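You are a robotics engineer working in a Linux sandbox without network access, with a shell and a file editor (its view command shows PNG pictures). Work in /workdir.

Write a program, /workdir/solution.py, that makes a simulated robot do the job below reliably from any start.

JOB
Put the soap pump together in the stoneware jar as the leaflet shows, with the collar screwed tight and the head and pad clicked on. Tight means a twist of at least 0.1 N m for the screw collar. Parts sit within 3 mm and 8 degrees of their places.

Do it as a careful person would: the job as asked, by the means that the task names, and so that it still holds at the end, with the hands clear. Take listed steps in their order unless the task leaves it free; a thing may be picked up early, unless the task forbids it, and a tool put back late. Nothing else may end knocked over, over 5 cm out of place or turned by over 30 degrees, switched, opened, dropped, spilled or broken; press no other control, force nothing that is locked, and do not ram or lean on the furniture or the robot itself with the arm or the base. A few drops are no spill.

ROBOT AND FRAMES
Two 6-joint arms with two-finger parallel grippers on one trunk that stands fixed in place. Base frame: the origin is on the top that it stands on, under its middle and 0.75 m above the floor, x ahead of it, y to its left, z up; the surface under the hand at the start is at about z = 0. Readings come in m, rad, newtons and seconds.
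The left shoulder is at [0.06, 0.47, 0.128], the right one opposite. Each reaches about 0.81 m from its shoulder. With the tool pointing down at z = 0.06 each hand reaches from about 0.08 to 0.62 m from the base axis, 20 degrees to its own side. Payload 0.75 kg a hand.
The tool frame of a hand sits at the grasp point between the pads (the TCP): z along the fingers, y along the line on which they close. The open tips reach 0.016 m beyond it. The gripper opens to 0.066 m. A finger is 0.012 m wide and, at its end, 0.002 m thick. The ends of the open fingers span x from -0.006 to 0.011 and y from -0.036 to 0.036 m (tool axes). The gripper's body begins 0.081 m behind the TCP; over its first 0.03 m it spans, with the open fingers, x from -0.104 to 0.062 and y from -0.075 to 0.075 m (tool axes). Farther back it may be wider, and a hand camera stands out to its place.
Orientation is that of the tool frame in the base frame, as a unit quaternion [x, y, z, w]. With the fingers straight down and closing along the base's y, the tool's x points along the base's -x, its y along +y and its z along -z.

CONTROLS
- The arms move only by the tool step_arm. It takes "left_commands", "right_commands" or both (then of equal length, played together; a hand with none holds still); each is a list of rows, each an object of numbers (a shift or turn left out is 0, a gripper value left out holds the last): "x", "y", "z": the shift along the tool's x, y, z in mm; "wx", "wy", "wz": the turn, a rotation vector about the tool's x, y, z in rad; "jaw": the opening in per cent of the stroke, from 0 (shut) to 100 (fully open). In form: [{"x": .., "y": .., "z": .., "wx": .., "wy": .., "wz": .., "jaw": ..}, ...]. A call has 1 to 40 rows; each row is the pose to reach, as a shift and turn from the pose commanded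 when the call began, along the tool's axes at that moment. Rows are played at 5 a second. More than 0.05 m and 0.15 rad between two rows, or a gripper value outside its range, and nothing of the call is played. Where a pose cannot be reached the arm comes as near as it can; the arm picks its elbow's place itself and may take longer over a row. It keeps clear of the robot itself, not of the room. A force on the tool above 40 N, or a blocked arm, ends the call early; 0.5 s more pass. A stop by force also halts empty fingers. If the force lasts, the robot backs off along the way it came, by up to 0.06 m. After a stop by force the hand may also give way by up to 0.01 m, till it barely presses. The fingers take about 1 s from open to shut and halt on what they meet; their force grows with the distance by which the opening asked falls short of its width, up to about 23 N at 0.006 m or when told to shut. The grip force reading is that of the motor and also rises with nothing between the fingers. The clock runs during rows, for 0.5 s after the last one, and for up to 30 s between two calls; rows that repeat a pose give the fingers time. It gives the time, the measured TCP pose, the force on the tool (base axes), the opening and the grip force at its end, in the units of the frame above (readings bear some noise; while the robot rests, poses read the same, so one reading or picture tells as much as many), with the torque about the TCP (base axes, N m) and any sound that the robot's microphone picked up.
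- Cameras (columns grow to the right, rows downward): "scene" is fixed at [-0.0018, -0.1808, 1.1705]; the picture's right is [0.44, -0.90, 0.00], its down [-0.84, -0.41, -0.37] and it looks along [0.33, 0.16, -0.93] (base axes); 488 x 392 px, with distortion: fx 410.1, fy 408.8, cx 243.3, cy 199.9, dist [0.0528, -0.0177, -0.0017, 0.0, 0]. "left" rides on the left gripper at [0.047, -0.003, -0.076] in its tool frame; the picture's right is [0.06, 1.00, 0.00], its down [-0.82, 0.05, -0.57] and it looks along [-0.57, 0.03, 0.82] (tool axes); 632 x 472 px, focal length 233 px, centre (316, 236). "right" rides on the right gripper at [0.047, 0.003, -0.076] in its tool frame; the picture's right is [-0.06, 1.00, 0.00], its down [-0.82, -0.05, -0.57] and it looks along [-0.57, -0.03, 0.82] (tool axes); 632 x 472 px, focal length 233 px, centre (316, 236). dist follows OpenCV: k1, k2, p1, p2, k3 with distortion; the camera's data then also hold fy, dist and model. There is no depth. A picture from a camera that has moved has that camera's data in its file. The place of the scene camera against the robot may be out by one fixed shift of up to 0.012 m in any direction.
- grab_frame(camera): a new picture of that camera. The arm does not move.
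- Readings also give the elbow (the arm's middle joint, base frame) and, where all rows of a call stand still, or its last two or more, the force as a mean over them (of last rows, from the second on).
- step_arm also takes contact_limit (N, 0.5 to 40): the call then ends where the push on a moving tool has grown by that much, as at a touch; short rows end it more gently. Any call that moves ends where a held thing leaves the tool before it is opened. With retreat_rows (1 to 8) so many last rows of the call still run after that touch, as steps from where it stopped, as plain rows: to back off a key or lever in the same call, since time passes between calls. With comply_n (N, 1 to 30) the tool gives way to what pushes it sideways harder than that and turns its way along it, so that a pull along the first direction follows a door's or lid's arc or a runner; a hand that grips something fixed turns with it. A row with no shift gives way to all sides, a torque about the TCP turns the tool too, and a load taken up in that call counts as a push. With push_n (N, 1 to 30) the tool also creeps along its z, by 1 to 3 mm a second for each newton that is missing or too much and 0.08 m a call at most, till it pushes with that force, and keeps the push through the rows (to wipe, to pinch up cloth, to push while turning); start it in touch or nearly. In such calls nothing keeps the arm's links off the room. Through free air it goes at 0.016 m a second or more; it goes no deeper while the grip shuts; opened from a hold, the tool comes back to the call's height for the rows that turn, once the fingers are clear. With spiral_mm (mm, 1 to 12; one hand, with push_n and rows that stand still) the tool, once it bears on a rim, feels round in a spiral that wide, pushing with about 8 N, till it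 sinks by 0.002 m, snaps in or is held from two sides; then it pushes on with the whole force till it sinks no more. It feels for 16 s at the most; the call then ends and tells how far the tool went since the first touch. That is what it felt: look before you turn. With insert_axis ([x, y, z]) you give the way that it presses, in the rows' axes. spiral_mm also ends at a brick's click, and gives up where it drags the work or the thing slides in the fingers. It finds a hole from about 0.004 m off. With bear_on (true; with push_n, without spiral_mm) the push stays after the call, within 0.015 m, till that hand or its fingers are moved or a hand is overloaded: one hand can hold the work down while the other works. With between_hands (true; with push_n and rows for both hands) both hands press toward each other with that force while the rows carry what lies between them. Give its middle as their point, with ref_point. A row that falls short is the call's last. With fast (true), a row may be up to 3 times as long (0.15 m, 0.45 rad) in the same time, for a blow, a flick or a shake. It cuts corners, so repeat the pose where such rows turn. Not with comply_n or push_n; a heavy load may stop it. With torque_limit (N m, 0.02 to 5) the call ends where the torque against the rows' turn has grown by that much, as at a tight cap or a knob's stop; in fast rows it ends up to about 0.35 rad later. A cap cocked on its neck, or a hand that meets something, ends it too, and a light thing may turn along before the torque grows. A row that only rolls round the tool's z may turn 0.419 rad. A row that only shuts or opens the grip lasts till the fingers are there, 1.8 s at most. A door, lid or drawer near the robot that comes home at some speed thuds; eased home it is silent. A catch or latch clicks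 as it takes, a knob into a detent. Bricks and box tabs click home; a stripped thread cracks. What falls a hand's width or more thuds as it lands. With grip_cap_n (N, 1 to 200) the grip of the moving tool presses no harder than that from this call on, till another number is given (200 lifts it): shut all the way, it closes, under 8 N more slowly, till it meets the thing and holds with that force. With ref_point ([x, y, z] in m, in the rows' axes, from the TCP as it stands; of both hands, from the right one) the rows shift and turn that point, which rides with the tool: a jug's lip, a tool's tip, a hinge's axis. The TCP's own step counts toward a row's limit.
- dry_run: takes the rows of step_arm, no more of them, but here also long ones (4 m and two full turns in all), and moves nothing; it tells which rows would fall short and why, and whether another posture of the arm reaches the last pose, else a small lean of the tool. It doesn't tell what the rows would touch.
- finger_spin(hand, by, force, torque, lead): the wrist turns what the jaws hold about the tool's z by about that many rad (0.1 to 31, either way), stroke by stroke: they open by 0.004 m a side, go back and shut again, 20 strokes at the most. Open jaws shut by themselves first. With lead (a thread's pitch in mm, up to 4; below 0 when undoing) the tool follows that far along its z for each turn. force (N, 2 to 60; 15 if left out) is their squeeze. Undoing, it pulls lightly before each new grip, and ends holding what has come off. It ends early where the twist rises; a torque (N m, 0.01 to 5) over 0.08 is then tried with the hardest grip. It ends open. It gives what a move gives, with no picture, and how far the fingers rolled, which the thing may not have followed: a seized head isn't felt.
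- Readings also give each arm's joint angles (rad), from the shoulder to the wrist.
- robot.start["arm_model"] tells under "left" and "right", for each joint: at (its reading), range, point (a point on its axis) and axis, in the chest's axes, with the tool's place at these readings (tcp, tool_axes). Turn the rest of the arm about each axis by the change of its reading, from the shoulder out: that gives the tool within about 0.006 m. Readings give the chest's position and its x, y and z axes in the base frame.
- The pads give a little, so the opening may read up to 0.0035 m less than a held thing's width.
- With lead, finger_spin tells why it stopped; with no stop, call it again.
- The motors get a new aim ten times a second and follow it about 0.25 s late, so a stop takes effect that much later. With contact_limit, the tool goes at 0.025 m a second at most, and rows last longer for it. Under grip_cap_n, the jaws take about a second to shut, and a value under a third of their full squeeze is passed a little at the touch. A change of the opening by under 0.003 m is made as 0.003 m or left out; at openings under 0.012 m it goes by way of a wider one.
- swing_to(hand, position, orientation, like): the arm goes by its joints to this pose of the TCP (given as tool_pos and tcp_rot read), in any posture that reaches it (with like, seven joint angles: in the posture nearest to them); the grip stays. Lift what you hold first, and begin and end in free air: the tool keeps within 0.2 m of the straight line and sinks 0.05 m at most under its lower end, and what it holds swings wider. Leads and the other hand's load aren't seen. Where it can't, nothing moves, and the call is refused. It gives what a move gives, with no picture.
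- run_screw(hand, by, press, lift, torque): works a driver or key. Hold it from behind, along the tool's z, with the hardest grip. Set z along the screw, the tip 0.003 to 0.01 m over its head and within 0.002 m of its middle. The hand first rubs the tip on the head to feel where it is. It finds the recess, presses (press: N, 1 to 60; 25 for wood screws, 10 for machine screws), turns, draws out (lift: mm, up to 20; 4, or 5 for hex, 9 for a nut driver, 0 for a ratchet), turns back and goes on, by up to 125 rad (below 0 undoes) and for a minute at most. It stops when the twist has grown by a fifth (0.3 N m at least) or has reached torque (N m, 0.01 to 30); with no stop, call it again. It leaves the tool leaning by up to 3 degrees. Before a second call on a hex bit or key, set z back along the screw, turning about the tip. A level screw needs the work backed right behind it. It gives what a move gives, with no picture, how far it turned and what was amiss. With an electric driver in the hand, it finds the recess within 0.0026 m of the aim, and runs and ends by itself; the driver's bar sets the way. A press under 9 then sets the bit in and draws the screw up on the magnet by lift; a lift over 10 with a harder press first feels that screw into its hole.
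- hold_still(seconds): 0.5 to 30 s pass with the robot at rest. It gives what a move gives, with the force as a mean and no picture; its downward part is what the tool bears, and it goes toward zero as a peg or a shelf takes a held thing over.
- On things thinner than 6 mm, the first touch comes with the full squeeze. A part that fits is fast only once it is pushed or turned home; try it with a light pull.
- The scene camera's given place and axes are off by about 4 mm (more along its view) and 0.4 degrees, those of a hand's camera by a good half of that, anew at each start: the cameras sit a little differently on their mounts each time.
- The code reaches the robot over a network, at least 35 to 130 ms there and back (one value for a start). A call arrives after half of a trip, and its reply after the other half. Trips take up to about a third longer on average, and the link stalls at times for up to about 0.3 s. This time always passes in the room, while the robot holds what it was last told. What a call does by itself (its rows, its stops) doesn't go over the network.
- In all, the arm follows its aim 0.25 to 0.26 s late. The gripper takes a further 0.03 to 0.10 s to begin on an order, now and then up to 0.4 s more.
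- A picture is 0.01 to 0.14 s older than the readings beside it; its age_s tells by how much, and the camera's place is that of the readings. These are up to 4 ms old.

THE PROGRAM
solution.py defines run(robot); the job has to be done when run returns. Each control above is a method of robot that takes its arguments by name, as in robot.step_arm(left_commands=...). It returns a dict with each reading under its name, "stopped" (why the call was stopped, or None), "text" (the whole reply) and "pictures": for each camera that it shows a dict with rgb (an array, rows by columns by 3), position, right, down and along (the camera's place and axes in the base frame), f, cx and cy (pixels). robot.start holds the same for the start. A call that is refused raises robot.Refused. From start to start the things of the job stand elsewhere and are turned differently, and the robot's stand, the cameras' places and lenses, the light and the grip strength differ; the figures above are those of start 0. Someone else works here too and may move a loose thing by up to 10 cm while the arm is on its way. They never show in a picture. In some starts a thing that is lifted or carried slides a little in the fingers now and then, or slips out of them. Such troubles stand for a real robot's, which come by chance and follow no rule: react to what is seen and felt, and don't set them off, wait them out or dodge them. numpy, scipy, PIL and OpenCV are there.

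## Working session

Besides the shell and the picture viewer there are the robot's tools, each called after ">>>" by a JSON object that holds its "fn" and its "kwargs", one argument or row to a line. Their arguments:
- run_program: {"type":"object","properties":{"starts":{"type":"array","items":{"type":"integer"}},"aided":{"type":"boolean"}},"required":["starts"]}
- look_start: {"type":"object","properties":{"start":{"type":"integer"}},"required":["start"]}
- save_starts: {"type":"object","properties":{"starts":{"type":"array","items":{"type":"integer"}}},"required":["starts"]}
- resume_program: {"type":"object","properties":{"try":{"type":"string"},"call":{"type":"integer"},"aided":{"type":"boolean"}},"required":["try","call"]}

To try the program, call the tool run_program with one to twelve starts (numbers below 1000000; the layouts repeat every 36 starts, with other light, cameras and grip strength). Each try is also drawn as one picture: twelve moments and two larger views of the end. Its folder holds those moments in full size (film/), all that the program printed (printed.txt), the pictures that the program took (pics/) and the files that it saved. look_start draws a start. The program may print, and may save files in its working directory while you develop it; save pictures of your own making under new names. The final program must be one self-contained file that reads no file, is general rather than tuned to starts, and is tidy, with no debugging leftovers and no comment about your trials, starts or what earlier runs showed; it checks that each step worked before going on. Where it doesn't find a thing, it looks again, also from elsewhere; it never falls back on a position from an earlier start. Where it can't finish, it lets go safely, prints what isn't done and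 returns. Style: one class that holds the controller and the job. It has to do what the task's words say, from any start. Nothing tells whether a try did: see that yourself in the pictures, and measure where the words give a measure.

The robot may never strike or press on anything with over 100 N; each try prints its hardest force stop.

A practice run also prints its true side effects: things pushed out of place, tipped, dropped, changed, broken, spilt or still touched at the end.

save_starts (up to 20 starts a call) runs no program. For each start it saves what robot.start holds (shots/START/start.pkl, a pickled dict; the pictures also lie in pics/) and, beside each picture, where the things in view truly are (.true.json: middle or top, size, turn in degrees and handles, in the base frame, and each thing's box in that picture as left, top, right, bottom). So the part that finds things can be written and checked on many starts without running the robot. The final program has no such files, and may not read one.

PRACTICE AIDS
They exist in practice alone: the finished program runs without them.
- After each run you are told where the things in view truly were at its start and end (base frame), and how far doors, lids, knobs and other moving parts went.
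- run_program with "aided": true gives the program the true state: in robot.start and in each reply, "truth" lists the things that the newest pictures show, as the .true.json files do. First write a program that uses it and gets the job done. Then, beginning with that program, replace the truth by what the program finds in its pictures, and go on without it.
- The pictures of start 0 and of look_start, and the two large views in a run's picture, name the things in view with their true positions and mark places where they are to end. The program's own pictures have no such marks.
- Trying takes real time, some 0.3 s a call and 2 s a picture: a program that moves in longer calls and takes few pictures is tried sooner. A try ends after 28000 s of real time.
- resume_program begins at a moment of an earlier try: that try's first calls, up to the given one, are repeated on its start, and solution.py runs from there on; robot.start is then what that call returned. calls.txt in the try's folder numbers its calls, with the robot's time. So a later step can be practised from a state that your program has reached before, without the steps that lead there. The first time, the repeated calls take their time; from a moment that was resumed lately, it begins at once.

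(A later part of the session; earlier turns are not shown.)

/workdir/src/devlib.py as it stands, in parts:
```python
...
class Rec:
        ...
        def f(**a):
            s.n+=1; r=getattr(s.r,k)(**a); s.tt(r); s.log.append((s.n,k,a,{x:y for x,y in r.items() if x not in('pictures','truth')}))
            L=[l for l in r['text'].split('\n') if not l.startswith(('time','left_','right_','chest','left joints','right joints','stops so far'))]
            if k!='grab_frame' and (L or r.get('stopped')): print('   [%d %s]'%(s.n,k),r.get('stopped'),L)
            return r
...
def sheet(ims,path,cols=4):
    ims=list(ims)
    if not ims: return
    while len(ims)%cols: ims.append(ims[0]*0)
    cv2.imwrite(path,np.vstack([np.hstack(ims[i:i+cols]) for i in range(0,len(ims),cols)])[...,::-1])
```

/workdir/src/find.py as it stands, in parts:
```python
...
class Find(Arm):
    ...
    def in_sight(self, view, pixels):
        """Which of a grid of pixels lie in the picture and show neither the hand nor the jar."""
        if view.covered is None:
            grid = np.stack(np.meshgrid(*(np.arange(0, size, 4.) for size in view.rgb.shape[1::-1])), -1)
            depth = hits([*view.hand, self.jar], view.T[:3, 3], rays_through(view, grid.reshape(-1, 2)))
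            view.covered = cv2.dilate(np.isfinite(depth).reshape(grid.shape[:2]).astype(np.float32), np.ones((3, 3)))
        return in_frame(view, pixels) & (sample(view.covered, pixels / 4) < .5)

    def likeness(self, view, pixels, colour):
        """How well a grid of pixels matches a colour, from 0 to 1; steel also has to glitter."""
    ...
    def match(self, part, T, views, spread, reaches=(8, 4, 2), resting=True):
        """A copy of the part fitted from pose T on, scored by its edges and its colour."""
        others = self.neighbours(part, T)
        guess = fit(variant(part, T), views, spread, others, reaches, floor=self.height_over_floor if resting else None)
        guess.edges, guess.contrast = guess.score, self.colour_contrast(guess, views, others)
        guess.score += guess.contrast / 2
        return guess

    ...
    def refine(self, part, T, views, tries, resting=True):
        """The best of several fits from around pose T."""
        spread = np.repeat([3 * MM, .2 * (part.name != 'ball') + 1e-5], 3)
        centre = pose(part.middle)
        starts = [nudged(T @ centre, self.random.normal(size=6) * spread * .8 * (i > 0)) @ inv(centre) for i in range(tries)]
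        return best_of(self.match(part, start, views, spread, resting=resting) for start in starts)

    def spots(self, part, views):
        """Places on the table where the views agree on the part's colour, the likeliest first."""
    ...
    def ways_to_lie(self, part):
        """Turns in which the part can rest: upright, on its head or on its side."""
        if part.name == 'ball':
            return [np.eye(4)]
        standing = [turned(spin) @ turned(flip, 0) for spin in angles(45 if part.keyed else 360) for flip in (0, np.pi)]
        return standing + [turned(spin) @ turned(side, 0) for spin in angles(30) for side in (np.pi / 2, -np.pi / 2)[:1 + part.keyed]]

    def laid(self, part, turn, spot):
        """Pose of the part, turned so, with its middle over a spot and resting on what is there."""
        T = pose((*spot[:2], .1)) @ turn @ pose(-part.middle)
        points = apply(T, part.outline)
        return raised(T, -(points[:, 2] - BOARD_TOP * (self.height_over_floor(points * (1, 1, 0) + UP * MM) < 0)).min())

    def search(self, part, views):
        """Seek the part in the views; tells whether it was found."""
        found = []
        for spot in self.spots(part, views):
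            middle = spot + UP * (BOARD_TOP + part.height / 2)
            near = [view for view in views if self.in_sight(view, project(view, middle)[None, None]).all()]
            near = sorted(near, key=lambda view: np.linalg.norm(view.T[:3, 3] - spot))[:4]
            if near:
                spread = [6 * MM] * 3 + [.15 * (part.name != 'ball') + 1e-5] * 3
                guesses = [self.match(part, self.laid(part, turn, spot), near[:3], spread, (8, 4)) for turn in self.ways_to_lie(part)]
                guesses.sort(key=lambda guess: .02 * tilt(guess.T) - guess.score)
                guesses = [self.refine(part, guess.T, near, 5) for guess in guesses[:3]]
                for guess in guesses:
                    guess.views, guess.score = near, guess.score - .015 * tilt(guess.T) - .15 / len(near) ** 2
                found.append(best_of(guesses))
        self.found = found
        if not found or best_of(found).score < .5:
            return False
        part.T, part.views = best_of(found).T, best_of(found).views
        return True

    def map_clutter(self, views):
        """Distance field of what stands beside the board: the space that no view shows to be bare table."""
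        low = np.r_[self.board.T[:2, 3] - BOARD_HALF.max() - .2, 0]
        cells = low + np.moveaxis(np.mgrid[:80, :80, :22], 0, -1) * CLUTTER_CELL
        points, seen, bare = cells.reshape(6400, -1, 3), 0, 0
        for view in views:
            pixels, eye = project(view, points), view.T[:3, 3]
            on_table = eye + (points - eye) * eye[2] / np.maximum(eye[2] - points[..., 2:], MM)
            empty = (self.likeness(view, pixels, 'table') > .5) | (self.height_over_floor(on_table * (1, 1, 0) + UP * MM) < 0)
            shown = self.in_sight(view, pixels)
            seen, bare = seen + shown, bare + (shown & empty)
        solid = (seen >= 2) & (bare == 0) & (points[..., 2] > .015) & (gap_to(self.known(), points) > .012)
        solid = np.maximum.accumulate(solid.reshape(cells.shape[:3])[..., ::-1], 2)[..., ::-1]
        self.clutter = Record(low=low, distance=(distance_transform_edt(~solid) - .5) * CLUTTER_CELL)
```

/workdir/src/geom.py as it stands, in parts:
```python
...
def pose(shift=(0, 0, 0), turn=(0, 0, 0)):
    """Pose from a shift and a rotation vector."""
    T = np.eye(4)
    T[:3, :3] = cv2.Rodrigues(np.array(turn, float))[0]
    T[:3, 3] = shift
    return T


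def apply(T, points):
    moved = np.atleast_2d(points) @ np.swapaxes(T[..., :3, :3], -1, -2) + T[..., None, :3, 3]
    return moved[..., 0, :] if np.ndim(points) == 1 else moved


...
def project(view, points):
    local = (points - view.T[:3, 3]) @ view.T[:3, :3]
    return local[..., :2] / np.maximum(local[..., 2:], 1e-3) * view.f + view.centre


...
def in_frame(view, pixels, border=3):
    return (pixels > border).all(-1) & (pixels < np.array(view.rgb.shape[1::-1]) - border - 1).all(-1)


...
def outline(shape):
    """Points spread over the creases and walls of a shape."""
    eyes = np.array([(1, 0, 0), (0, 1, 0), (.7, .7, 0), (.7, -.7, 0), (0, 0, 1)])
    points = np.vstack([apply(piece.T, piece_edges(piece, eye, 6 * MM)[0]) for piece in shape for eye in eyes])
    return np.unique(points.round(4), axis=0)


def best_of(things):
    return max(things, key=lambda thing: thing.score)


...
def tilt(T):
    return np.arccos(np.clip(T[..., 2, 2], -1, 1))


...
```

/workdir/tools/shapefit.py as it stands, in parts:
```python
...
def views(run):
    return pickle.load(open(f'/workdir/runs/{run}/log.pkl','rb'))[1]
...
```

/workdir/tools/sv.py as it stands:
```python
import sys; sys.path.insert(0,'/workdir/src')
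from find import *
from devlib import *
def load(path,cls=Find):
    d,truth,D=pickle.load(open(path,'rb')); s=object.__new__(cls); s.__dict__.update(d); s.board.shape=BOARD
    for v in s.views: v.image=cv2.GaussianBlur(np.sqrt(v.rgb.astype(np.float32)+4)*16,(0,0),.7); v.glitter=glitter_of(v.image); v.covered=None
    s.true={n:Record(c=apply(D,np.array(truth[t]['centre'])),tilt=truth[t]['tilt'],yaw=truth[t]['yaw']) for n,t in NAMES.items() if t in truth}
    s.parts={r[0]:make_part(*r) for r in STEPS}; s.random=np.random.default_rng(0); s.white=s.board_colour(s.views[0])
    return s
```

```bash
cd /workdir; cat src/devlib.py; cat src/exp.py; cat solution.py; cat tools/shapefit.py; ls shots/0 shots/0/pics; cat shots/0/pics/*scene*.true.json | head -60
```

```text
import pickle,time,os,sys
from geom import *
np.set_printoptions(precision=1,suppress=True,linewidth=200)
NAMES=dict(seal='neck seal',barrel='pump barrel',tube='dip tube',ball='valve ball',spring='pump spring',piston='piston',guide='guide ring',collar='screw collar',sleeve='lock sleeve',head='spout head',pad='thumb pad')
class Rec:
    """robot wrapper which counts and logs calls"""
    def __init__(s,robot,n=0): s.r=robot; s.start=robot.start; s.Refused=robot.Refused; s.n=n; s.log=[]; s.truth={}; s.tt(robot.start)
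    def tt(s,r):
        for t in r.get('truth') or []: s.truth[t['name']]=t
    def __getattr__(s,k):
        def f(**a):
            s.n+=1; r=getattr(s.r,k)(**a); s.tt(r); s.log.append((s.n,k,a,{x:y for x,y in r.items() if x not in('pictures','truth')}))
            L=[l for l in r['text'].split('\n') if not l.startswith(('time','left_','right_','chest','left joints','right joints','stops so far'))]
            if k!='grab_frame' and (L or r.get('stopped')): print('   [%d %s]'%(s.n,k),r.get('stopped'),L)
            return r
        return f
def checkpoint(job,name):
    d={k:v for k,v in job.__dict__.items() if k not in('robot','views')}; d['views']=job.views[-3:]
    pickle.dump((job.robot.n,d,job.robot.truth),open(f'ck_{name}.pkl','wb')); print('== checkpoint',name,'call',job.robot.n)
def restore(cls,robot,path):
    n,d,t=pickle.load(open(path,'rb')); j=object.__new__(cls); j.__dict__.update(d); j.robot=Rec(robot,n); j.robot.truth.update(t); j.ims=[]
    import parts
    for k,p in j.parts.items(): p.shape=parts.SHAPES[k]
    return j
def crop(v,things,c,half,size=450,text=''):
    u=project(v,np.array(c)); h=half/np.linalg.norm(c-v.T[:3,3])*v.f; s=size/(2*h)
    M=np.array([[s,0,size/2-s*u[0]],[0,s,size/2-s*u[1]]]); im=cv2.warpAffine(v.rgb,M,(size,size),flags=cv2.INTER_CUBIC)
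    im=np.clip((im/255.)**.65*255*1.1,0,255).astype(np.uint8)
    for t in things:
        for p in visible_edges(v,t,[o for o in things if o is not t]+v.hand).pixels: cv2.circle(im,tuple(np.round(M@[*p,1]).astype(int)),1,(255,0,255),-1)
    cv2.putText(im,text,(4,16),0,.55,(255,255,0),1); return im
def sheet(ims,path,cols=4):
    ims=list(ims)
    if not ims: return
    while len(ims)%cols: ims.append(ims[0]*0)
    cv2.imwrite(path,np.vstack([np.hstack(ims[i:i+cols]) for i in range(0,len(ims),cols)])[...,::-1])
from arm import *
from devlib import *
GRIP=dict(seal=(10.5,6),barrel=(60,36.4),tube=(64,19),ball=(8,14),spring=(21,19),piston=(52,11),guide=(14.5,19.6),collar=(17,44.6),sleeve=(8,22),head=(15,24),pad=(6,30))
def grasp(name,spin,lean=0,h=None):
    return pose((0,0,(GRIP[name][0] if h is None else h)*MM),(0,0,spin))@TOOL_DOWN@pose(turn=(0,lean,0))@pose(-PINCH+[0,.0152*(name=='seal'),0])
class Exp(Arm):
    def begin(s):
        r=s.robot; s.ims=[]; T=r.truth
        b=np.r_[np.array(T['neck seal']['centre'][:2])+[.095,-.155],0]
        s.board=Record(shape=BOARD,T=pose(b)); s.jar=Record(shape=JAR,T=pose(b+[.02,0,.007]))
        v=make_view(r.start['pictures']['left']); s.given_mount=inv(s.chain(s.q,False).tool)@v.T; v.opening=s.opening; v.q=s.q
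        s.mount=s.find_mount(v); s.calibrate(v); s.views.append(v)
        for n,t in NAMES.items():
            if t in T and n not in('head',):
                c=T[t]; s.parts[n]=Record(name=n,shape=SHAPES[n],T=pose([*c['centre'][:2],c['centre'][2]-c['size'][2]/2]))
                if n=='sleeve':
                    a=np.radians(c['yaw'])-np.pi/2; s.parts[n].T=s.parts[n].T@pose(turn=(0,0,a))@pose((-.0055,0,0))
        s.sync(pose(b+[-.03,.06,.25],(0,0,-.7))@TOOL_DOWN); 
        for o in (.033,0.0):
            s.set_jaw(o); v=s.snap(); print('mount',offset(s.find_mount(v),MOUNT)*1e3,s.opening)
        print('mount0',offset(s.mount,MOUNT)*1e3); s.set_jaw(.066)
        for d,yaw,tl in (((.02,-.1,.2),-1.6,(0,0)),((-.05,0,.16),0,(.3,0)),((.05,.1,.2),-2.4,(0,-.3)),((-.06,.13,.18),.6,(-.3,-.2))):
            s.travel(pose(b+d,(*tl,0))@pose(turn=(0,0,yaw))@TOOL_DOWN); v=s.look(); print('cal %.2f %.0f'%(v.support,v.surprise))
        for p in s.parts.values():
            T0=p.T; fit(p,s.views,[.002,.002,.0005,.01,.01,.1],[s.jar,s.board]); print(p.name,offset(p.T,T0)*1e3,'%.2f'%p.score)
    def choose(s,name,lean=0,h=None):
        p=s.parts[name]; spins=np.arange(0,360,10)*np.pi/180
        if name=='sleeve': spins=np.array([0,np.pi])
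        Ts=np.array([p.T@grasp(name,a,lean,h) for a in spins]); q=s.joints_for(Ts); c=s.comfort(q); room=s.clearance(Ts,GRIP[name][1]*MM+.014,spare=p)
        val=np.where(c>0,np.minimum(room,.004)*1000-abs(np.nan_to_num(q[:,5]))*.3,-99); i=val.argmax(); print('choose',name,np.degrees(spins[i]),c[i],room[i]); return spins[i]
    def hover(s,name,lean=0,h=None):
        p=s.parts[name]; a=s.choose(name,lean,h); G=lambda: p.T@grasp(name,a,lean,h)
        s.jaw=min(100,(GRIP[name][1]+(9 if name=='seal' else 14))/.66); s.travel(raised(G(),.03)); v=s.look(); T0=p.T
        fit(p,s.views[-3:],[.002,.002,.0005,.01,.01,.1],[s.jar,s.board]); print(name,'refit',offset(p.T,T0)*1e3,'%.2f cal %.2f %.0f'%(p.score,v.support,v.surprise))
        s.ims.append(crop(v,[p],apply(p.T,UP*GRIP[name][0]*MM)[0],.04,text=name+' hover')); return G()
    def rd(s,tag=''):
        r=s.reading; print('  ',tag,'gap %.1f grip %.1f'%(r['left_finger_gap']*1e3,r['left_grasp_force']),'F',np.array(r['left_contact_force']),'tip',apply(s.tool,PINCH)[0]*1e3)
    def pick(s,name,lean=0,h=None,cap=200):
        p=s.parts[name]; G=s.hover(name,lean,h)
        s.move(raised(G,.012)); s.move(G,within=.0012); print('  at grasp',offset(s.tool,G)*1e3); s.set_jaw(0,grip_cap_n=cap); s.rd("shut")
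        s.held=p; p.grip=inv(G)@p.T; s.move(raised(G,.075 if name in('barrel','tube') else .04)); s.rd('lifted'); s.inhand()
    def inhand(s,text='held'):
        p=s.held; v=s.look(); p.T=v.tool@p.grip; g=p.grip
        sp=np.kron(np.eye(2),v.tool[:3,:3]); T0=p.T
        fit(p,[v],sp@np.diag(np.square([.002,.001,.002,.02,.05,.05]))@sp.T); p.grip=inv(v.tool)@p.T
        print('  in hand',offset(p.grip,g)*1e3,'%.2f n=%d'%(p.score,p.seen),'cal %.2f %.0f'%(v.support,v.surprise)); s.ims.append(crop(v,[p,s.jar],apply(v.tool,PINCH+[0,0,.01])[0],.04,text=p.name+' '+text)); return v
    def right(s,p,z,up=UP):
        z=unit(np.array(z,float)); y=unit(np.cross(z,up)); R=np.c_[np.cross(y,z),y,z]
        s.robot.swing_to(hand='right',position=list(map(float,p)),orientation=Rotation.from_matrix(R).as_quat().tolist())
    def rpic(s,c,half,text=''):
        v=make_view(s.robot.grab_frame(camera='right')['pictures']['right']); s.ims.append(crop(v,[],c,half,text=text)); return v
    def done(s):
        sheet(s.ims,'sheet.png'); s.ims=[]; pickle.dump((s.robot.log,s.views),open('log.pkl','wb'))

    def over(s,z,spin=None,xy=None):
        """tool pose that has the held part upright with its bottom at height z over the jar"""
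        p=s.held; xy=s.jar.T[:2,3] if xy is None else xy
        if spin is None:
            sp=np.radians(np.arange(-180,180,10)); Ts=np.array([pose((*xy,z),(0,0,a))@inv(p.grip) for a in sp]); q=s.joints_for(Ts)
            s.spin=sp[np.where(s.comfort(q)>0,-abs(np.nan_to_num(q[:,5])-s.want)-abs(np.nan_to_num(q[:,3])),-99).argmax()]
        return pose((*xy,z),(0,0,s.spin))@inv(p.grip)
    want=0
    def where(s,tag=''):
        T=s.tool@s.held.grip; r=s.reading
        print('  ',tag,'part-jar',(T[:3,3]-[*s.jar.T[:2,3],0])*1e3,'axis',T[:2,2]*1e3,'gap %.1f'%(r['left_finger_gap']*1e3),'F',np.array(r['left_contact_force']),'lag',(s.q-s.aim)*1e3)
    def side(s,z,text,half=.04): s.rpic(np.r_[s.jar.T[:2,3],z]+s.roff,half,text)
    roff=np.zeros(3)
    def park(s): s.right((.25,-.25,.22),(.3,.93,-.3))
    def watch(s):
        d=unit(np.r_[s.jar.T[:2,3]-[.06,-.47],0]); s.right(np.r_[s.jar.T[:2,3],.135]-d*.085,d+[0,0,-.3])
    def show(s):
        n=s.held.name; s.right((.27,-.09,.15),(.3,.93,-.05)); s.travel(pose((.28,-.025,.225),(0,0,-1.2))@pose(turn=(0,-.6,0))@TOOL_DOWN)
        s.rpic(apply(s.tool@s.held.grip,UP*(.025 if n=='piston' else .008))[0],.045,n); s.travel(pose((.28,.15,.22),(0,0,-1.2))@TOOL_DOWN)
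    def put(s,entry,stops,watch=True):
        p=s.held; s.travel(s.over(entry+.012)); s.inhand('over'); s.move(s.over(entry+.003,1),within=.0005); s.where('aligned')
        if watch: s.watch(); s.side(entry,p.name+' aligned')
        for z in stops:
            s.follow(s.line_to(s.over(z,1),.003),learn=False); s.where('to %.0f'%(z*1e3))
        s.inhand('down')
        if watch: s.side(entry,p.name+' down')
        p.T=s.tool@p.grip; s.set_jaw(s.opening+(.006 if p.name=='seal' else .012)); s.held=None; s.move(raised(s.tool,.03))
        if watch: s.side(entry,p.name+' let go'); s.park()
    def check(s,n,z):
        p=s.parts[n]; v=s.look(); p.T=pose((*s.jar.T[:2,3],z)); fit(p,[v],[.001,.001,.004,.05,.05,.1],[s.jar]); print('  placed',n,(p.T[:3,3]-[*s.jar.T[:2,3],0])*1e3,p.T[:2,2]*1e3,'%.2f'%p.score,s.robot.truth[NAMES[n]])
        s.ims.append(crop(v,[p,s.jar],np.r_[s.jar.T[:2,3],.13],.035,text=n+' placed'))
import sys; sys.path.insert(0,'/workdir/src')
from job import *
from devlib import *
def run(robot):
    s=Job(Rec(robot)); s.begin(); print(['%.2f/%.0f'%(v.support,v.surprise) for v in s.views])
    T=s.robot.truth; b=np.array(T['pump barrel']['centre'][:2])-[.075,.16]; d=s.board.T@inv(pose((*b,0))); s.survey=len(s.views)
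    for n in ('ball','spring','guide','sleeve','collar','head','pad'):
        if NAMES[n] not in T: print('no',n); continue
        c=apply(d,np.array(T[NAMES[n]]['centre']))[0]
        Ts=np.array([pose(c,UP*a)@TOOL_DOWN@turned(l,1)@pose((0,0,-.07)) for a in np.arange(0,6.28,.3) for l in (0,.3)]); q=s.joints_for(Ts)
        val=np.minimum(s.comfort(q),.2)+np.minimum(s.clearance(Ts,.066),.03)*20-np.abs(np.nan_to_num(q-s.q)).sum(1)*.02
        s.travel(Ts[val.argmax()]); s.look().name=n
    s.travel(raised(s.tool,.1)); print(['%.2f/%.0f'%(v.support,v.surprise) for v in s.views[s.survey:]])
    for v in s.views: del v.image
    r=s.robot; del s.robot; pickle.dump((s.__dict__,r.truth,d),open('survey.pkl','wb'))
import sys; sys.path.insert(0,'/workdir/src')
from parts import *
from devlib import *
def views(run):
    return pickle.load(open(f'/workdir/runs/{run}/log.pkl','rb'))[1]
def tune(make,p,cases,steps=(.6,.3,.15),fixed=()):
    """cases: list of (T, views, spread, others); coordinate search on the parameters"""
    def ev(p,keep=False):
        sh=make(**p); tot=0;n=0
        for c in cases:
            t=fit(Record(shape=sh,T=c[0]),c[1],c[2],c[3],reaches=(3,2),spacing=2); tot+=t.score
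            if keep: c[0]=t.T
        return tot/len(cases)
    best=ev(p,True); best=ev(p,True); print('start %.3f'%best)
    for st in steps:
        for rep in range(2):
            for k in p:
                if k in fixed: continue
                for d in (st,-st):
                    moved=False
                    while True:
                        q=dict(p); q[k]+=d
                        try: v=ev(q)
                        except Exception: v=0
                        if v>best+2e-4: p=q; ev(p,True); best=v; moved=True
                        else: break
                    if moved: break
        print('%.3f'%best,{k:round(v,2) for k,v in p.items()})
    return p
shots/0:
pics
start.pkl

shots/0/pics:
000_left.json
000_left.png
000_left.true.json
000_right.json
000_right.png
000_right.true.json
000_scene.json
000_scene.png
000_scene.true.json
{"time_s": 0.0, "things": [{"name": "neck seal", "centre": [0.265, 0.325, 0.013], "size": [0.037, 0.037, 0.012], "yaw": -90.0, "tilt": 0, "foot_top_z": [0.007, 0.019], "box": [126, 191, 139, 202]}, {"name": "pump barrel", "centre": [0.435, 0.33, 0.039], "size": [0.036, 0.036, 0.064], "yaw": -90.0, "tilt": 0, "foot_top_z": [0.007, 0.071], "box": [150, 137, 163, 151]}, {"name": "dip tube", "centre": [0.435, 0.27, 0.04], "size": [0.019, 0.019, 0.066], "yaw": -90.0, "tilt": 0, "foot_top_z": [0.007, 0.073], "box": [171, 147, 177, 156]}, {"name": "valve ball", "centre": [0.305, 0.206, 0.014], "size": [0.014, 0.014, 0.014], "yaw": 45.0, "tilt": 0, "foot_top_z": [0.007, 0.021]}, {"name": "pump spring", "centre": [0.486, 0.224, 0.021], "size": [0.019, 0.019, 0.028], "yaw": 169.0, "tilt": 0, "foot_top_z": [0.007, 0.035], "box": [194, 146, 201, 155]}, {"name": "piston", "centre": [0.265, 0.005, 0.038], "size": [0.02, 0.02, 0.062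], "yaw": -90.0, "tilt": 0, "foot_top_z": [0.007, 0.069], "box": [224, 235, 231, 246]}, {"name": "guide ring", "centre": [0.286, 0.131, 0.017], "size": [0.032, 0.032, 0.019], "yaw": -117.0, "tilt": 0, "foot_top_z": [0.007, 0.026], "box": [187, 212, 199, 223]}, {"name": "lock sleeve", "centre": [0.23, 0.135, 0.014], "size": [0.022, 0.033, 0.014], "yaw": -88.0, "tilt": 0, "foot_top_z": [0.007, 0.021], "box": [179, 227, 187, 239]}, {"name": "screw collar", "centre": [0.21, -0.033, 0.017], "size": [0.045, 0.045, 0.027], "yaw": -24.0, "tilt": 10, "foot_top_z": [-0.001, 0.036], "box": [222, 256, 238, 273]}, {"name": "spout head", "centre": [0.504, -0.007, 0.013], "size": [0.024, 0.062, 0.033], "yaw": 45.0, "tilt": 90, "foot_top_z": [-0.008, 0.034], "box": [261, 170, 273, 186]}, {"name": "thumb pad", "centre": [0.34, 0.325, 0.013], "size": [0.03, 0.03, 0.011], "yaw": -90.0, "tilt": 0, "foot_top_z": [0.007, 0.018], "box": [141, 171, 151, 182]}, {"name": "bottle cap", "centre": [0.3, -0.33, 0.081], "size": [0.024, 0.024, 0.016], "yaw": -85.0, "tilt": 0, "foot_top_z": [0.073, 0.089], "box": [341, 273, 351, 283]}, {"name": "white spray button", "centre": [0.399, 0.446, 0.109], "handles": [[0.399, 0.446, 0.114]], "moves": "slides", "axis": [0.0, 0.0, -1.0], "now": -0.0, "shut_open": [0.0, 0.005], "box": [111, 127, 117, 134]}, {"name": "spray hood", "centre": [0.399, 0.446, 0.106], "size": [0.021, 0.021, 0.024], "yaw": -25.0, "tilt": 0, "foot_top_z": [0.094, 0.118]}, {"name": "bottle cap", "centre": [0.39, -0.335, 0.081], "size": [0.024, 0.024, 0.016], "yaw": -95.0, "tilt": 0, "foot_top_z": [0.073, 0.089], "box": [355, 244, 365, 254]}, {"name": "blue spray button", "centre": [0.461, 0.436, 0.124], "handles": [[0.461, 0.436, 0.129]], "moves": "slides", "axis": [0.0, 0.0, -1.0], "now":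 -0.0, "shut_open": [0.0, 0.005], "box": [124, 110, 130, 117]}]}
```

View /workdir/start0/pics/000_scene.png

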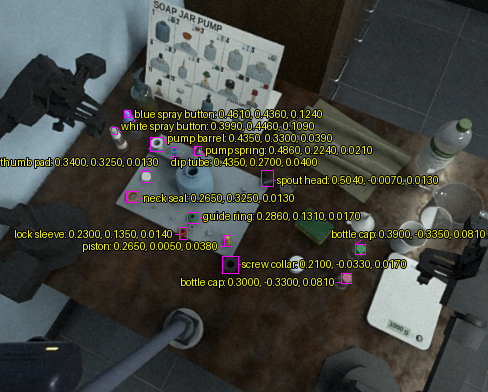

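```bash
cd /workdir; sed -i 's/PINCH/TIP/g' src/arm.py; cat > /tmp/b.py <<'E'
import sys; sys.path.insert(0,'/workdir/tools')
from sv import *
for i in map(int,sys.argv[1:]):
    s=load(f'/workdir/runs/021_start{i}/survey.pkl'); print(i); V=s.views[:5]
    for n,p in s.parts.items():
        if n not in s.true: continue
        t=s.true[n]; sp=s.spots(p,V); d=[np.linalg.norm((x-t.c)[:2])*1e3 for x in sp]
        seen=[int(s.in_sight(v,project(v,t.c)[None,None]).all()) for v in V]
        print('  %-6s'%n,seen,np.round(d).astype(int))
E
python /tmp/b.py 14 19 28 29
```

```text
14
  seal   [0, 1, 1, 1, 1] [ 15 187]
  barrel [1, 1, 1, 0, 1] [ 94  13 517  13 128 275 237]
  tube   [1, 1, 1, 0, 0] [2]
  ball   [1, 0, 1, 1, 1] [  1  47 251  94 226 160  61]
  spring [0, 0, 0, 0, 0] [213 236  80 110 268 326 136]
  piston [1, 0, 0, 1, 0] [  2 496 555 236 259 228 187]
  guide  [1, 1, 1, 1, 1] [  5 482]
  collar [1, 1, 0, 1, 1] [187  10 237 386 241 310 192]
  sleeve [0, 1, 1, 1, 0] [4]
  head   [1, 1, 1, 1, 1] [ 17 177 470 258 388 439 191]
  pad    [1, 1, 1, 0, 1] [  1 545 362 109 340 293 419]
19
  seal   [0, 1, 1, 1, 1] [ 16   9 190 207 163]
  barrel [1, 1, 1, 0, 1] [ 94  15 132 231 517 164 222]
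  tube   [1, 1, 1, 0, 0] [2]
  ball   [0, 0, 1, 1, 1] [  2 147 105 244 330  99 372]
  spring [1, 1, 1, 1, 0] [235   3 274  44 377 134 324]
  piston [1, 0, 0, 1, 0] [  3 511 252 229 206 209 252]
  guide  [1, 1, 1, 1, 1] [4]
  collar [0, 1, 0, 1, 0] [ 62 247 509 411 271 277   7]
  sleeve [1, 1, 1, 1, 1] [2]
  head   [1, 1, 0, 1, 1] [ 12 184 349 447 274 415  61]
  pad    [1, 1, 1, 1, 1] [  3 339 306 364 548 112 141]
28
  seal   [0, 1, 1, 1, 1] [ 16   9 192]
  barrel [1, 1, 1, 0, 1] [ 94  13 517 126 329 179 231]
  tube   [1, 1, 1, 0, 0] [2]
  ball   [1, 1, 0, 1, 1] [  2  49 178 140 188 103 167]
  spring [1, 1, 1, 0, 1] [  3 170 172 240 223 210 119]
  piston [1, 0, 0, 1, 0] [  2 494 272 213 244 192]
  guide  [1, 0, 1, 1, 1] [  2 394]
  collar [1, 1, 0, 1, 0] [108   8 230 441 260 385 305]
  sleeve [0, 1, 1, 1, 0] [2]
  head   [1, 0, 1, 1, 1] [108  16 205 441 225 422 405]
  pad    [1, 1, 1, 0, 1] [  1 548 112 420 335 457 475]
29
  seal   [0, 1, 1, 1, 1] [16  9]
  barrel [1, 1, 1, 0, 1] [ 94  15 517 128 304 213 245]
  tube   [1, 1, 1, 0, 1] [4]
  ball   [1, 1, 1, 1, 1] [  2  55 251 211 243 226 101]
  spring [1, 0, 1, 1, 1] [  4 260 261  91 202 250 161]
  piston [0, 0, 0, 1, 0] [  3 522 481 201 189 216 242]
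  guide  [1, 0, 1, 1, 1] [  6 366]
  collar [1, 0, 1, 0, 0] [326 283  22 334  14 315 553]
  sleeve [0, 1, 1, 1, 0] [61]
  head   [1, 1, 1, 0, 0] [ 16  95 290 107 456 370 320]
  pad    [1, 1, 1, 1, 1] [  3 548 115 371 445 359 372]
```

```bash
cd /workdir; cat > /tmp/c.py <<'E'
import sys; sys.path.insert(0,'/workdir/tools')
from sv import *
s=load(f'/workdir/runs/021_start{sys.argv[1]}/survey.pkl'); ims=[]
for v in s.views[:5]:
    im=v.rgb.copy()
    for n,t in s.true.items():
        u=project(v,t.c); 
        if in_frame(v,u): cv2.putText(im,n[:3],tuple(u.astype(int)+[8,0]),0,.4,(255,255,0),1)
    ims.append(im[:380])
ims.append(cv2.resize(cv2.imread(f'/tmp/h{sys.argv[1]}.png')[...,::-1],(632,380)))
sheet(ims,'/tmp/o.png',2)
E
python /tmp/c.py 14
```

```text
(no output)
```

View /tmp/o.png

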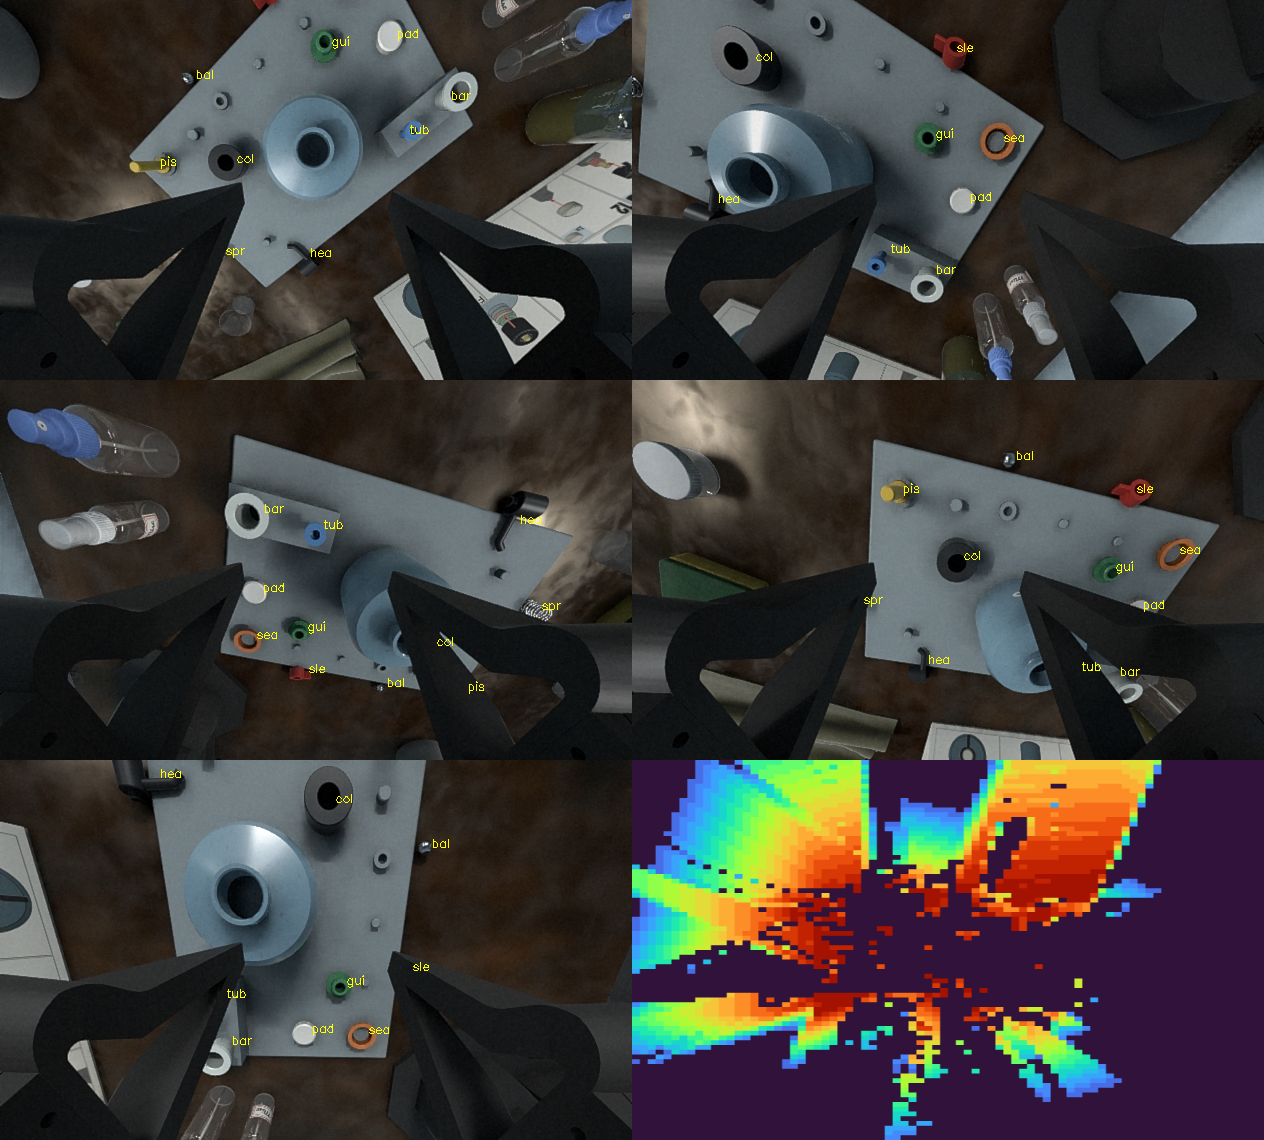

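```bash
cd /workdir; python - <<'E'
import re
s=open('src/find.py').read()
a=s.index('    def search(self, part, views):'); b=s.index('    def map_clutter')
s=s[:a]+'''    def centred(self, part, T, views):
        """The part near pose T, shifted over the table to where it covers most of its colour."""
        shifts = np.mgrid[-21:22:3, -21:22:3, :1].reshape(3, -1).T * MM
        points = apply(T, part.outline[::len(part.outline) // 50 + 1]) + shifts[:, None]
        total, count = 0, 0
        for view in views:
            pixels = project(view, points)
            seen = self.in_sight(view, pixels)
            total, count = total + (seen * self.likeness(view, pixels, part.colour)).sum(1), count + seen.sum(1)
        cover = total / (count + 10)
        return Record(T=self.laid(part, pose(-T[:3, 3]) @ T, apply(T, part.middle) + shifts[cover.argmax()]), score=cover.max())

    def seek_at(self, part, spot, views):
        """The likeliest pose of the part near a spot."""
        guesses = [self.centred(part, self.laid(part, turn, spot), views) for turn in self.ways_to_lie(part)]
        guesses = guesses[:1] + sorted(guesses[1:], key=lambda guess: -guess.score)[:9 if part.keyed else 4]
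        spread = [4 * MM] * 3 + [.2 * (part.name != 'ball') + 1e-5] * 3
        guesses = sorted((self.match(part, guess.T, views, spread) for guess in guesses), key=lambda guess: -guess.score)
        return best_of(self.refine(part, guess.T, views, 6) for guess in guesses[:3])

    def search(self, part, views):
        """Seek the part in the views; tells whether it was found."""
        found = []
        for spot in self.spots(part, views):
            middle = spot + UP * (BOARD_TOP + part.height / 2)
            near = [view for view in views if self.in_sight(view, project(view, middle)[None, None]).all()]
            near = sorted(near, key=lambda view: np.linalg.norm(view.T[:3, 3] - spot))[:4]
            if near:
                guess = self.seek_at(part, spot, near)
                guess.views, guess.score = near, guess.score - .15 / len(near) ** 2
                found.append(guess)
        self.found = found
        found = [guess for guess in found if guess.edges > .4 and guess.contrast > .25 and guess.score > .6]
        if found:
            part.T, part.views = best_of(found).T, best_of(found).views
        return bool(found)

'''+s[b:]
s=s.replace("guess.score += guess.contrast / 2\n","guess.score += guess.contrast / 2 - .015 * tilt(guess.T)\n")
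open('src/find.py','w').write(s)
E
cat > /tmp/a.py <<'E'
import sys; sys.path.insert(0,'/workdir/tools')
from sv import *
for i in map(int,sys.argv[1:]):
    s=load(f'/workdir/runs/021_start{i}/survey.pkl'); print(i)
    for n in sorted(s.parts,key=lambda n:s.parts[n].colour in('black','steel')):
        p=s.parts[n]; t0=time.time(); ok=s.search(p,s.views[:5]); t=s.true[n]
        L=' '.join('%d+%d%s'%(f.edges*100,f.contrast*100,'*' if f.T is p.T else '') for f in s.found)
        if not ok: print('  ',n,'NOT FOUND',L); continue
        print('  %-6s'%n,(apply(p.T,p.middle)-t.c)*1e3,'%d/%d'%(np.degrees(tilt(p.T)),t.tilt),L,'%.0fs'%(time.time()-t0))
E
export OMP_NUM_THREADS=1 OPENBLAS_NUM_THREADS=1; python /tmp/a.py 14 19 > /tmp/1.txt & python /tmp/a.py 28 29 > /tmp/2.txt; wait; cat /tmp/1.txt /tmp/2.txt
```

```text
14
  seal   [-0.2  0.4  0.1] 1/0 75+53* 7+19 2s
  barrel [-0.   1.3  0.1] 0/0 31+25 73+57 23+55 74+56* 30+5 30+29 37+22 6s
  tube   [ 1.  -0.2  0.1] 2/0 67+62* 1s
  piston [-0.1  0.3  0.2] 1/0 75+55* 17+31 17+32 42+28 42+28 53+11 31+6 3s
  guide  [-0.1  0.5 -0.4] 0/0 68+66* 22+22 1s
  sleeve [-0.9  0.5  0.2] 31/33 74+68* 1s
  pad    [-0.   0.6  0. ] 2/0 69+58* 32+57 58+13 47+-15 23+24 50+58 50+11 3s
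   ball NOT FOUND 41+30 47+24 41+16 29+24 42+22 29+20 47+13
   spring NOT FOUND 28+22 33+9 33+11 34+11 18+9 26+8 35+22
  collar [-0.1  0.3  0.2] 1/0 32+27 76+41* 15+22 17+37 26+52 52+26 23+42 5s
  head   [-0.4 -0.4  1. ] 90/90 54+58* 24+26 17+32 15+34 24+40 15+30 22+54 9s
19
  seal   [-0.4  0.5  0.2] 1/0 80+52* 79+53 9+21 11+7 9+12 4s
  barrel [-0.3  0.5  0.2] 0/0 29+38 77+58* 40+11 27+47 30+53 24+25 36+42 6s
  tube   [1.2 2.2 0.3] 3/0 69+63* 1s
  piston [-0.2 -0.3  0.2] 1/0 80+60* 28+20 46+68 60+58 44+51 39+4 45+19 3s
  guide  [-0.3  0.4 -0.2] 0/0 73+65* 1s
  sleeve [-0.5  0.1  0.5] 2/0 77+56* 1s
  pad    [-0.1  0.7  0.1] 2/0 70+70* 34+31 38+37 39+35 32+60 43+-20 44+-31 4s
  ball   [-0.8  0.2  0. ] 0/66 60+48* 49+24 32+32 50+7 39+17 39+26 69+8 2s
  spring [ 0.5 -0.2  0.3] 2/0 45+17 77+54* 37+15 52+26 42+4 44+0 27+15 5s
  collar [-0.  -0.1  0.4] 2/0 34+38 20+27 23+50 17+26 21+55 20+22 79+44* 5s
  head   [0.7 0.9 0. ] 90/90 67+55* 22+29 26+26 25+58 25+44 24+40 35+41 9s
28
  seal   [0.1 0.1 0.3] 2/0 71+57* 71+56 3+20 5s
  barrel [0.6 0.8 0.2] 0/0 24+32 66+58* 20+51 29+12 19+30 13+11 27+26 6s
  tube   [-2.   0.2  0.2] 3/0 62+67* 1s
  piston [-0.   0.4  0.2] 1/0 71+59* 15+29 37+16 24+4 34+20 50+2 3s
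  guide  [-0.2  0.6  0.6] 34/36 62+67* 23+29 2s
  sleeve [ 0.1 -0.1  0.7] 11/11 64+62* 1s
  pad    [0.2 0.4 0.2] 2/0 65+68* 24+57 67+-19 19+20 31+6 14+15 20+17 5s
  ball   [ 0.3 -0.3  0. ] 0/0 64+39* 42+21 42+10 36+18 26+8 28+13 30+13 1s
  spring [-0.4  0.6  0.8] 5/0 49+39* 27+17 26+8 52+0 53+0 15+7 24+14 7s
   collar NOT FOUND 28+33 29+42 13+22 15+38 14+18 49+29 21+48
  head   [1.6 1.6 0.7] 91/89 25+37 53+52* 23+18 22+31 19+17 21+23 21+43 13s
29
  seal   [-0.   0.3  0.3] 1/0 72+54* 72+53 2s
  barrel [0.  0.4 0.2] 1/0 26+31 68+54* 20+56 32+12 26+19 22+16 27+15 4s
  tube   [-1.5  0.9  0.3] 3/0 65+68* 1s
  piston [-0.1  0.1  0.2] 0/0 73+62* 14+27 16+31 37+26 35+12 39+31 44+33 2s
  guide  [0.1 0.1 1.1] 3/6 67+63* 18+24 1s
  sleeve [ 39.3 -49.2   6.4] 25/0 64+63* 1s
  pad    [0.1 0.6 0.1] 2/0 66+73* 32+59 52+-14 20+17 45+14 39+-3 49+-18 3s
  ball   [0.1 0.  0. ] 0/0 54+42* 42+25 57+27 41+26 40+19 28+20 42+13 1s
  spring [-3.4  0.6  6.3] 9/90 41+40* 25+11 29+14 40+10 37+14 24+14 31+3 6s
  collar [ 0.1 -0.2 -0.1] 14/13 27+38 18+37 68+39* 18+20 64+47 22+49 15+48 5s
  head   [ 1.5 -0.  -0.6] 73/71 57+68* 19+35 12+44 20+51 17+45 27+45 44+32 9s
```

```bash
cd /workdir; grep -n PINCH src_old/parts.py; ls runs/018_start0; cat runs/018_start0/solution.py; cut -c1-150 runs/018_start0/printed.txt | tail -50
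```

```text
29:PINCH = np.array([3.8, 0, 12.5]) * MM
calls.txt
ck_collar.pkl
film
film.png
log.pkl
pics
printed.txt
solution.py
import sys; sys.path.insert(0,'/workdir/src')
import exp
from exp import *
def run(robot):
    s=restore(Exp,robot,'/workdir/runs/017_start0/ck_collar_on.pkl')
    try:
        print(s.limits, s.q)
        xy=s.jar.T[:2,3]; T=s.robot.truth
        def rep(t):
            r=s.reading; print(t,'q6 %.3f lag %.1f'%(s.q[5],(s.q-s.aim)[5]*1e3),'tz %.2f'%r['left_ft_torque'][2],'F',np.array(r['left_contact_force']),'z %.1f'%(s.tool[2,3]*1e3),'gap %.1f'%(s.opening*1e3),'collar',T['screw collar']['yaw'],T['screw collar']['centre'][2],'jar',T.get('stoneware jar',{}).get('yaw'),T.get('stoneware jar',{}).get('centre'))
        def joints(z,roll):
            q=s.joints_for(pose((*xy,z))@pose(turn=(0,0,-.7))@TOOL_DOWN); q[5]=roll; return q
        z=.118+.018+.0125
        s.set_jaw(.06); s.held=None; s.parts['collar'].T=pose((*xy,.118)); s.follow([joints(z,2.)]); s.look()
        for stroke in range(3):
            q=joints(z,2.); s.follow([q]); s.move(s.chain(q).tool,within=.0007); rep('open'); s.set_jaw(0); rep('shut')
            a=2.
            while a>-2:
                d=.5 if stroke<2 else .05 if T['screw collar']['centre'][2]<.1265 else .25
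                a-=d; z-=d/2/np.pi*.0037
                s.follow([joints(z,a)],learn=False); rep('turn')
                if (s.q-s.aim)[5]>.05 or T.get('stoneware jar',{}).get('yaw',-90)<-100: break
            s.set_jaw(.06); s.look(); rep('let go')
        s.move(raised(s.tool,.06)); checkpoint(s,'collar')
    finally: s.done()
[[-3.1  3.1]
 [-1.8  1.2]
 [ 0.   3.1]
 [-3.1  3.1]
 [-1.8  2.2]
 [-3.1  3.1]] [0.7 0.3 1.5 0.2 1.3 0. ]
open q6 2.000 lag -3.9 tz -0.03 F [-3.9  3.2 -1.7] z 148.8 gap 60.4 collar 9.0 0.132 jar -90.0 [0.38, 0.169, 0.066]
shut q6 2.000 lag -3.6 tz -0.05 F [-2.5  1.5 -0.3] z 149.1 gap 43.9 collar 9.0 0.132 jar -90.0 [0.381, 0.169, 0.066]
turn q6 1.503 lag 8.1 tz 0.07 F [ 1.9 -3.7 -5.6] z 148.7 gap 43.9 collar -19.0 0.132 jar -91.0 [0.381, 0.17, 0.066]
turn q6 1.000 lag 5.8 tz 0.09 F [-4.2  3.1  0.2] z 148.4 gap 43.9 collar -48.0 0.132 jar -91.0 [0.381, 0.17, 0.066]
turn q6 0.504 lag 9.4 tz 0.07 F [-3.4  3.5  0.1] z 148.0 gap 43.9 collar -76.0 0.131 jar -95.0 [0.383, 0.169, 0.066]
turn q6 0.003 lag 8.2 tz 0.10 F [ 3.5 -0.3  3.5] z 147.7 gap 43.9 collar -105.0 0.131 jar -94.0 [0.382, 0.169, 0.066]
turn q6 -0.493 lag 12.7 tz 0.10 F [ 4.1 -1.3  3.3] z 147.4 gap 43.9 collar -133.0 0.131 jar -94.0 [0.382, 0.169, 0.066]
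turn q6 -0.997 lag 8.0 tz 0.09 F [ 5.2 -3.1  6.3] z 147.1 gap 43.6 collar -162.0 0.131 jar -94.0 [0.382, 0.169, 0.066]
turn q6 -1.492 lag 13.5 tz 0.09 F [ 3.7 -0.5  2.6] z 146.8 gap 43.6 collar 170.0 0.13 jar -93.0 [0.382, 0.17, 0.066]
turn q6 -1.995 lag 10.4 tz 0.07 F [ 2.9 -1.5  3.6] z 146.3 gap 43.6 collar 141.0 0.13 jar -93.0 [0.382, 0.17, 0.066]
let go q6 -2.004 lag 0.9 tz 0.02 F [0.7 0.  0.7] z 145.3 gap 59.7 collar 141.0 0.13 jar -93.0 [0.382, 0.17, 0.066]
open q6 2.002 lag -2.6 tz -0.05 F [-3.7  4.1 -1.3] z 146.4 gap 59.7 collar 141.0 0.13 jar -93.0 [0.382, 0.17, 0.066]
shut q6 2.004 lag -0.5 tz -0.03 F [-2.7  2.5  0.8] z 147.2 gap 44.2 collar 141.0 0.13 jar -93.0 [0.381, 0.17, 0.066]
turn q6 1.507 lag 12.1 tz 0.08 F [ 3.7 -2.6 -0.4] z 146.9 gap 44.2 collar 112.0 0.13 jar -93.0 [0.381, 0.17, 0.066]
turn q6 1.001 lag 6.8 tz 0.08 F [-1.8  2.2 -0.5] z 146.0 gap 44.2 collar 83.0 0.129 jar -94.0 [0.381, 0.17, 0.066]
turn q6 0.499 lag 4.6 tz 0.11 F [-4.6  5.   0.6] z 145.8 gap 44.2 collar 55.0 0.129 jar -94.0 [0.381, 0.17, 0.066]
turn q6 -0.003 lag 2.8 tz 0.13 F [ 4.7 -2.1  0.8] z 145.5 gap 44.2 collar 26.0 0.129 jar -94.0 [0.381, 0.17, 0.066]
turn q6 -0.497 lag 8.4 tz 0.10 F [-0.4  2.8  2.9] z 145.1 gap 44.2 collar -2.0 0.128 jar -94.0 [0.381, 0.17, 0.066]
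turn q6 -0.999 lag 6.7 tz 0.07 F [-1.4  2.8  1.5] z 144.9 gap 44.2 collar -31.0 0.128 jar -94.0 [0.381, 0.17, 0.066]
turn q6 -1.496 lag 9.3 tz 0.07 F [-3.5  4.8  1. ] z 144.7 gap 44.2 collar -60.0 0.128 jar -94.0 [0.381, 0.169, 0.066]
turn q6 -1.991 lag 14.2 tz 0.08 F [-0.6  1.   1.2] z 144.2 gap 44.2 collar -88.0 0.127 jar -94.0 [0.381, 0.169, 0.066]
let go q6 -1.996 lag 8.9 tz 0.09 F [ 1.1 -0.6  2. ] z 142.9 gap 60.1 collar -88.0 0.127 jar -94.0 [0.381, 0.169, 0.066]
open q6 1.999 lag -5.4 tz -0.03 F [-4.8  2.7 -0.8] z 143.9 gap 60.1 collar -88.0 0.127 jar -94.0 [0.381, 0.169, 0.066]
shut q6 1.998 lag -5.5 tz -0.06 F [-0.9  0.1  1.7] z 144.6 gap 44.2 collar -88.0 0.127 jar -94.0 [0.381, 0.169, 0.066]
turn q6 1.755 lag 9.8 tz 0.15 F [ 4.1 -4.2 -3.6] z 144.4 gap 44.2 collar -102.0 0.127 jar -94.0 [0.381, 0.17, 0.066]
turn q6 1.507 lag 12.1 tz 0.12 F [-0.6  1.1  2. ] z 144.2 gap 44.2 collar -116.0 0.127 jar -94.0 [0.381, 0.17, 0.066]
turn q6 1.253 lag 8.6 tz 0.09 F [0.7 1.5 3.5] z 144.1 gap 44.2 collar -131.0 0.127 jar -94.0 [0.381, 0.17, 0.066]
turn q6 1.001 lag 6.0 tz 0.10 F [-2.9  4.9  1.3] z 143.7 gap 44.2 collar -145.0 0.127 jar -94.0 [0.381, 0.17, 0.066]
turn q6 0.756 lag 11.6 tz 0.10 F [ 1.1 -0.1  3.7] z 143.5 gap 44.2 collar -159.0 0.127 jar -94.0 [0.381, 0.17, 0.066]
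turn q6 0.504 lag 9.4 tz 0.09 F [0.3 0.  1.9] z 143.4 gap 44.2 collar -174.0 0.126 jar -94.0 [0.381, 0.17, 0.066]
turn q6 0.450 lag 5.1 tz 0.12 F [1.5 1.3 3.6] z 143.3 gap 44.2 collar -177.0 0.126 jar -94.0 [0.381, 0.17, 0.066]
turn q6 0.410 lag 14.9 tz 0.14 F [2.4 0.4 6.4] z 143.3 gap 44.2 collar -179.0 0.126 jar -94.0 [0.381, 0.17, 0.066]
turn q6 0.362 lag 17.2 tz 0.20 F [-1.3  1.7  2.5] z 143.2 gap 44.2 collar 178.0 0.126 jar -94.0 [0.381, 0.17, 0.066]
turn q6 0.312 lag 17.7 tz 0.32 F [-1.   1.4  2.3] z 143.2 gap 44.2 collar 176.0 0.126 jar -96.0 [0.381, 0.169, 0.066]
turn q6 0.269 lag 24.4 tz 0.37 F [-0.4  1.3  2.8] z 143.2 gap 44.2 collar 173.0 0.126 jar -98.0 [0.381, 0.169, 0.066]
turn q6 0.217 lag 22.6 tz 0.45 F [-3.1  1.6  2.6] z 143.0 gap 44.2 collar 170.0 0.126 jar -100.0 [0.381, 0.169, 0.066]
turn q6 0.168 lag 23.2 tz 0.37 F [ 1.2 -3.   8.6] z 142.9 gap 44.2 collar 168.0 0.126 jar -102.0 [0.381, 0.169, 0.066]
let go q6 0.147 lag 2.6 tz 0.05 F [-1.7  0.2  0.9] z 142.2 gap 60.1 collar 168.0 0.126 jar -102.0 [0.381, 0.169, 0.066]
== checkpoint collar call 311
```

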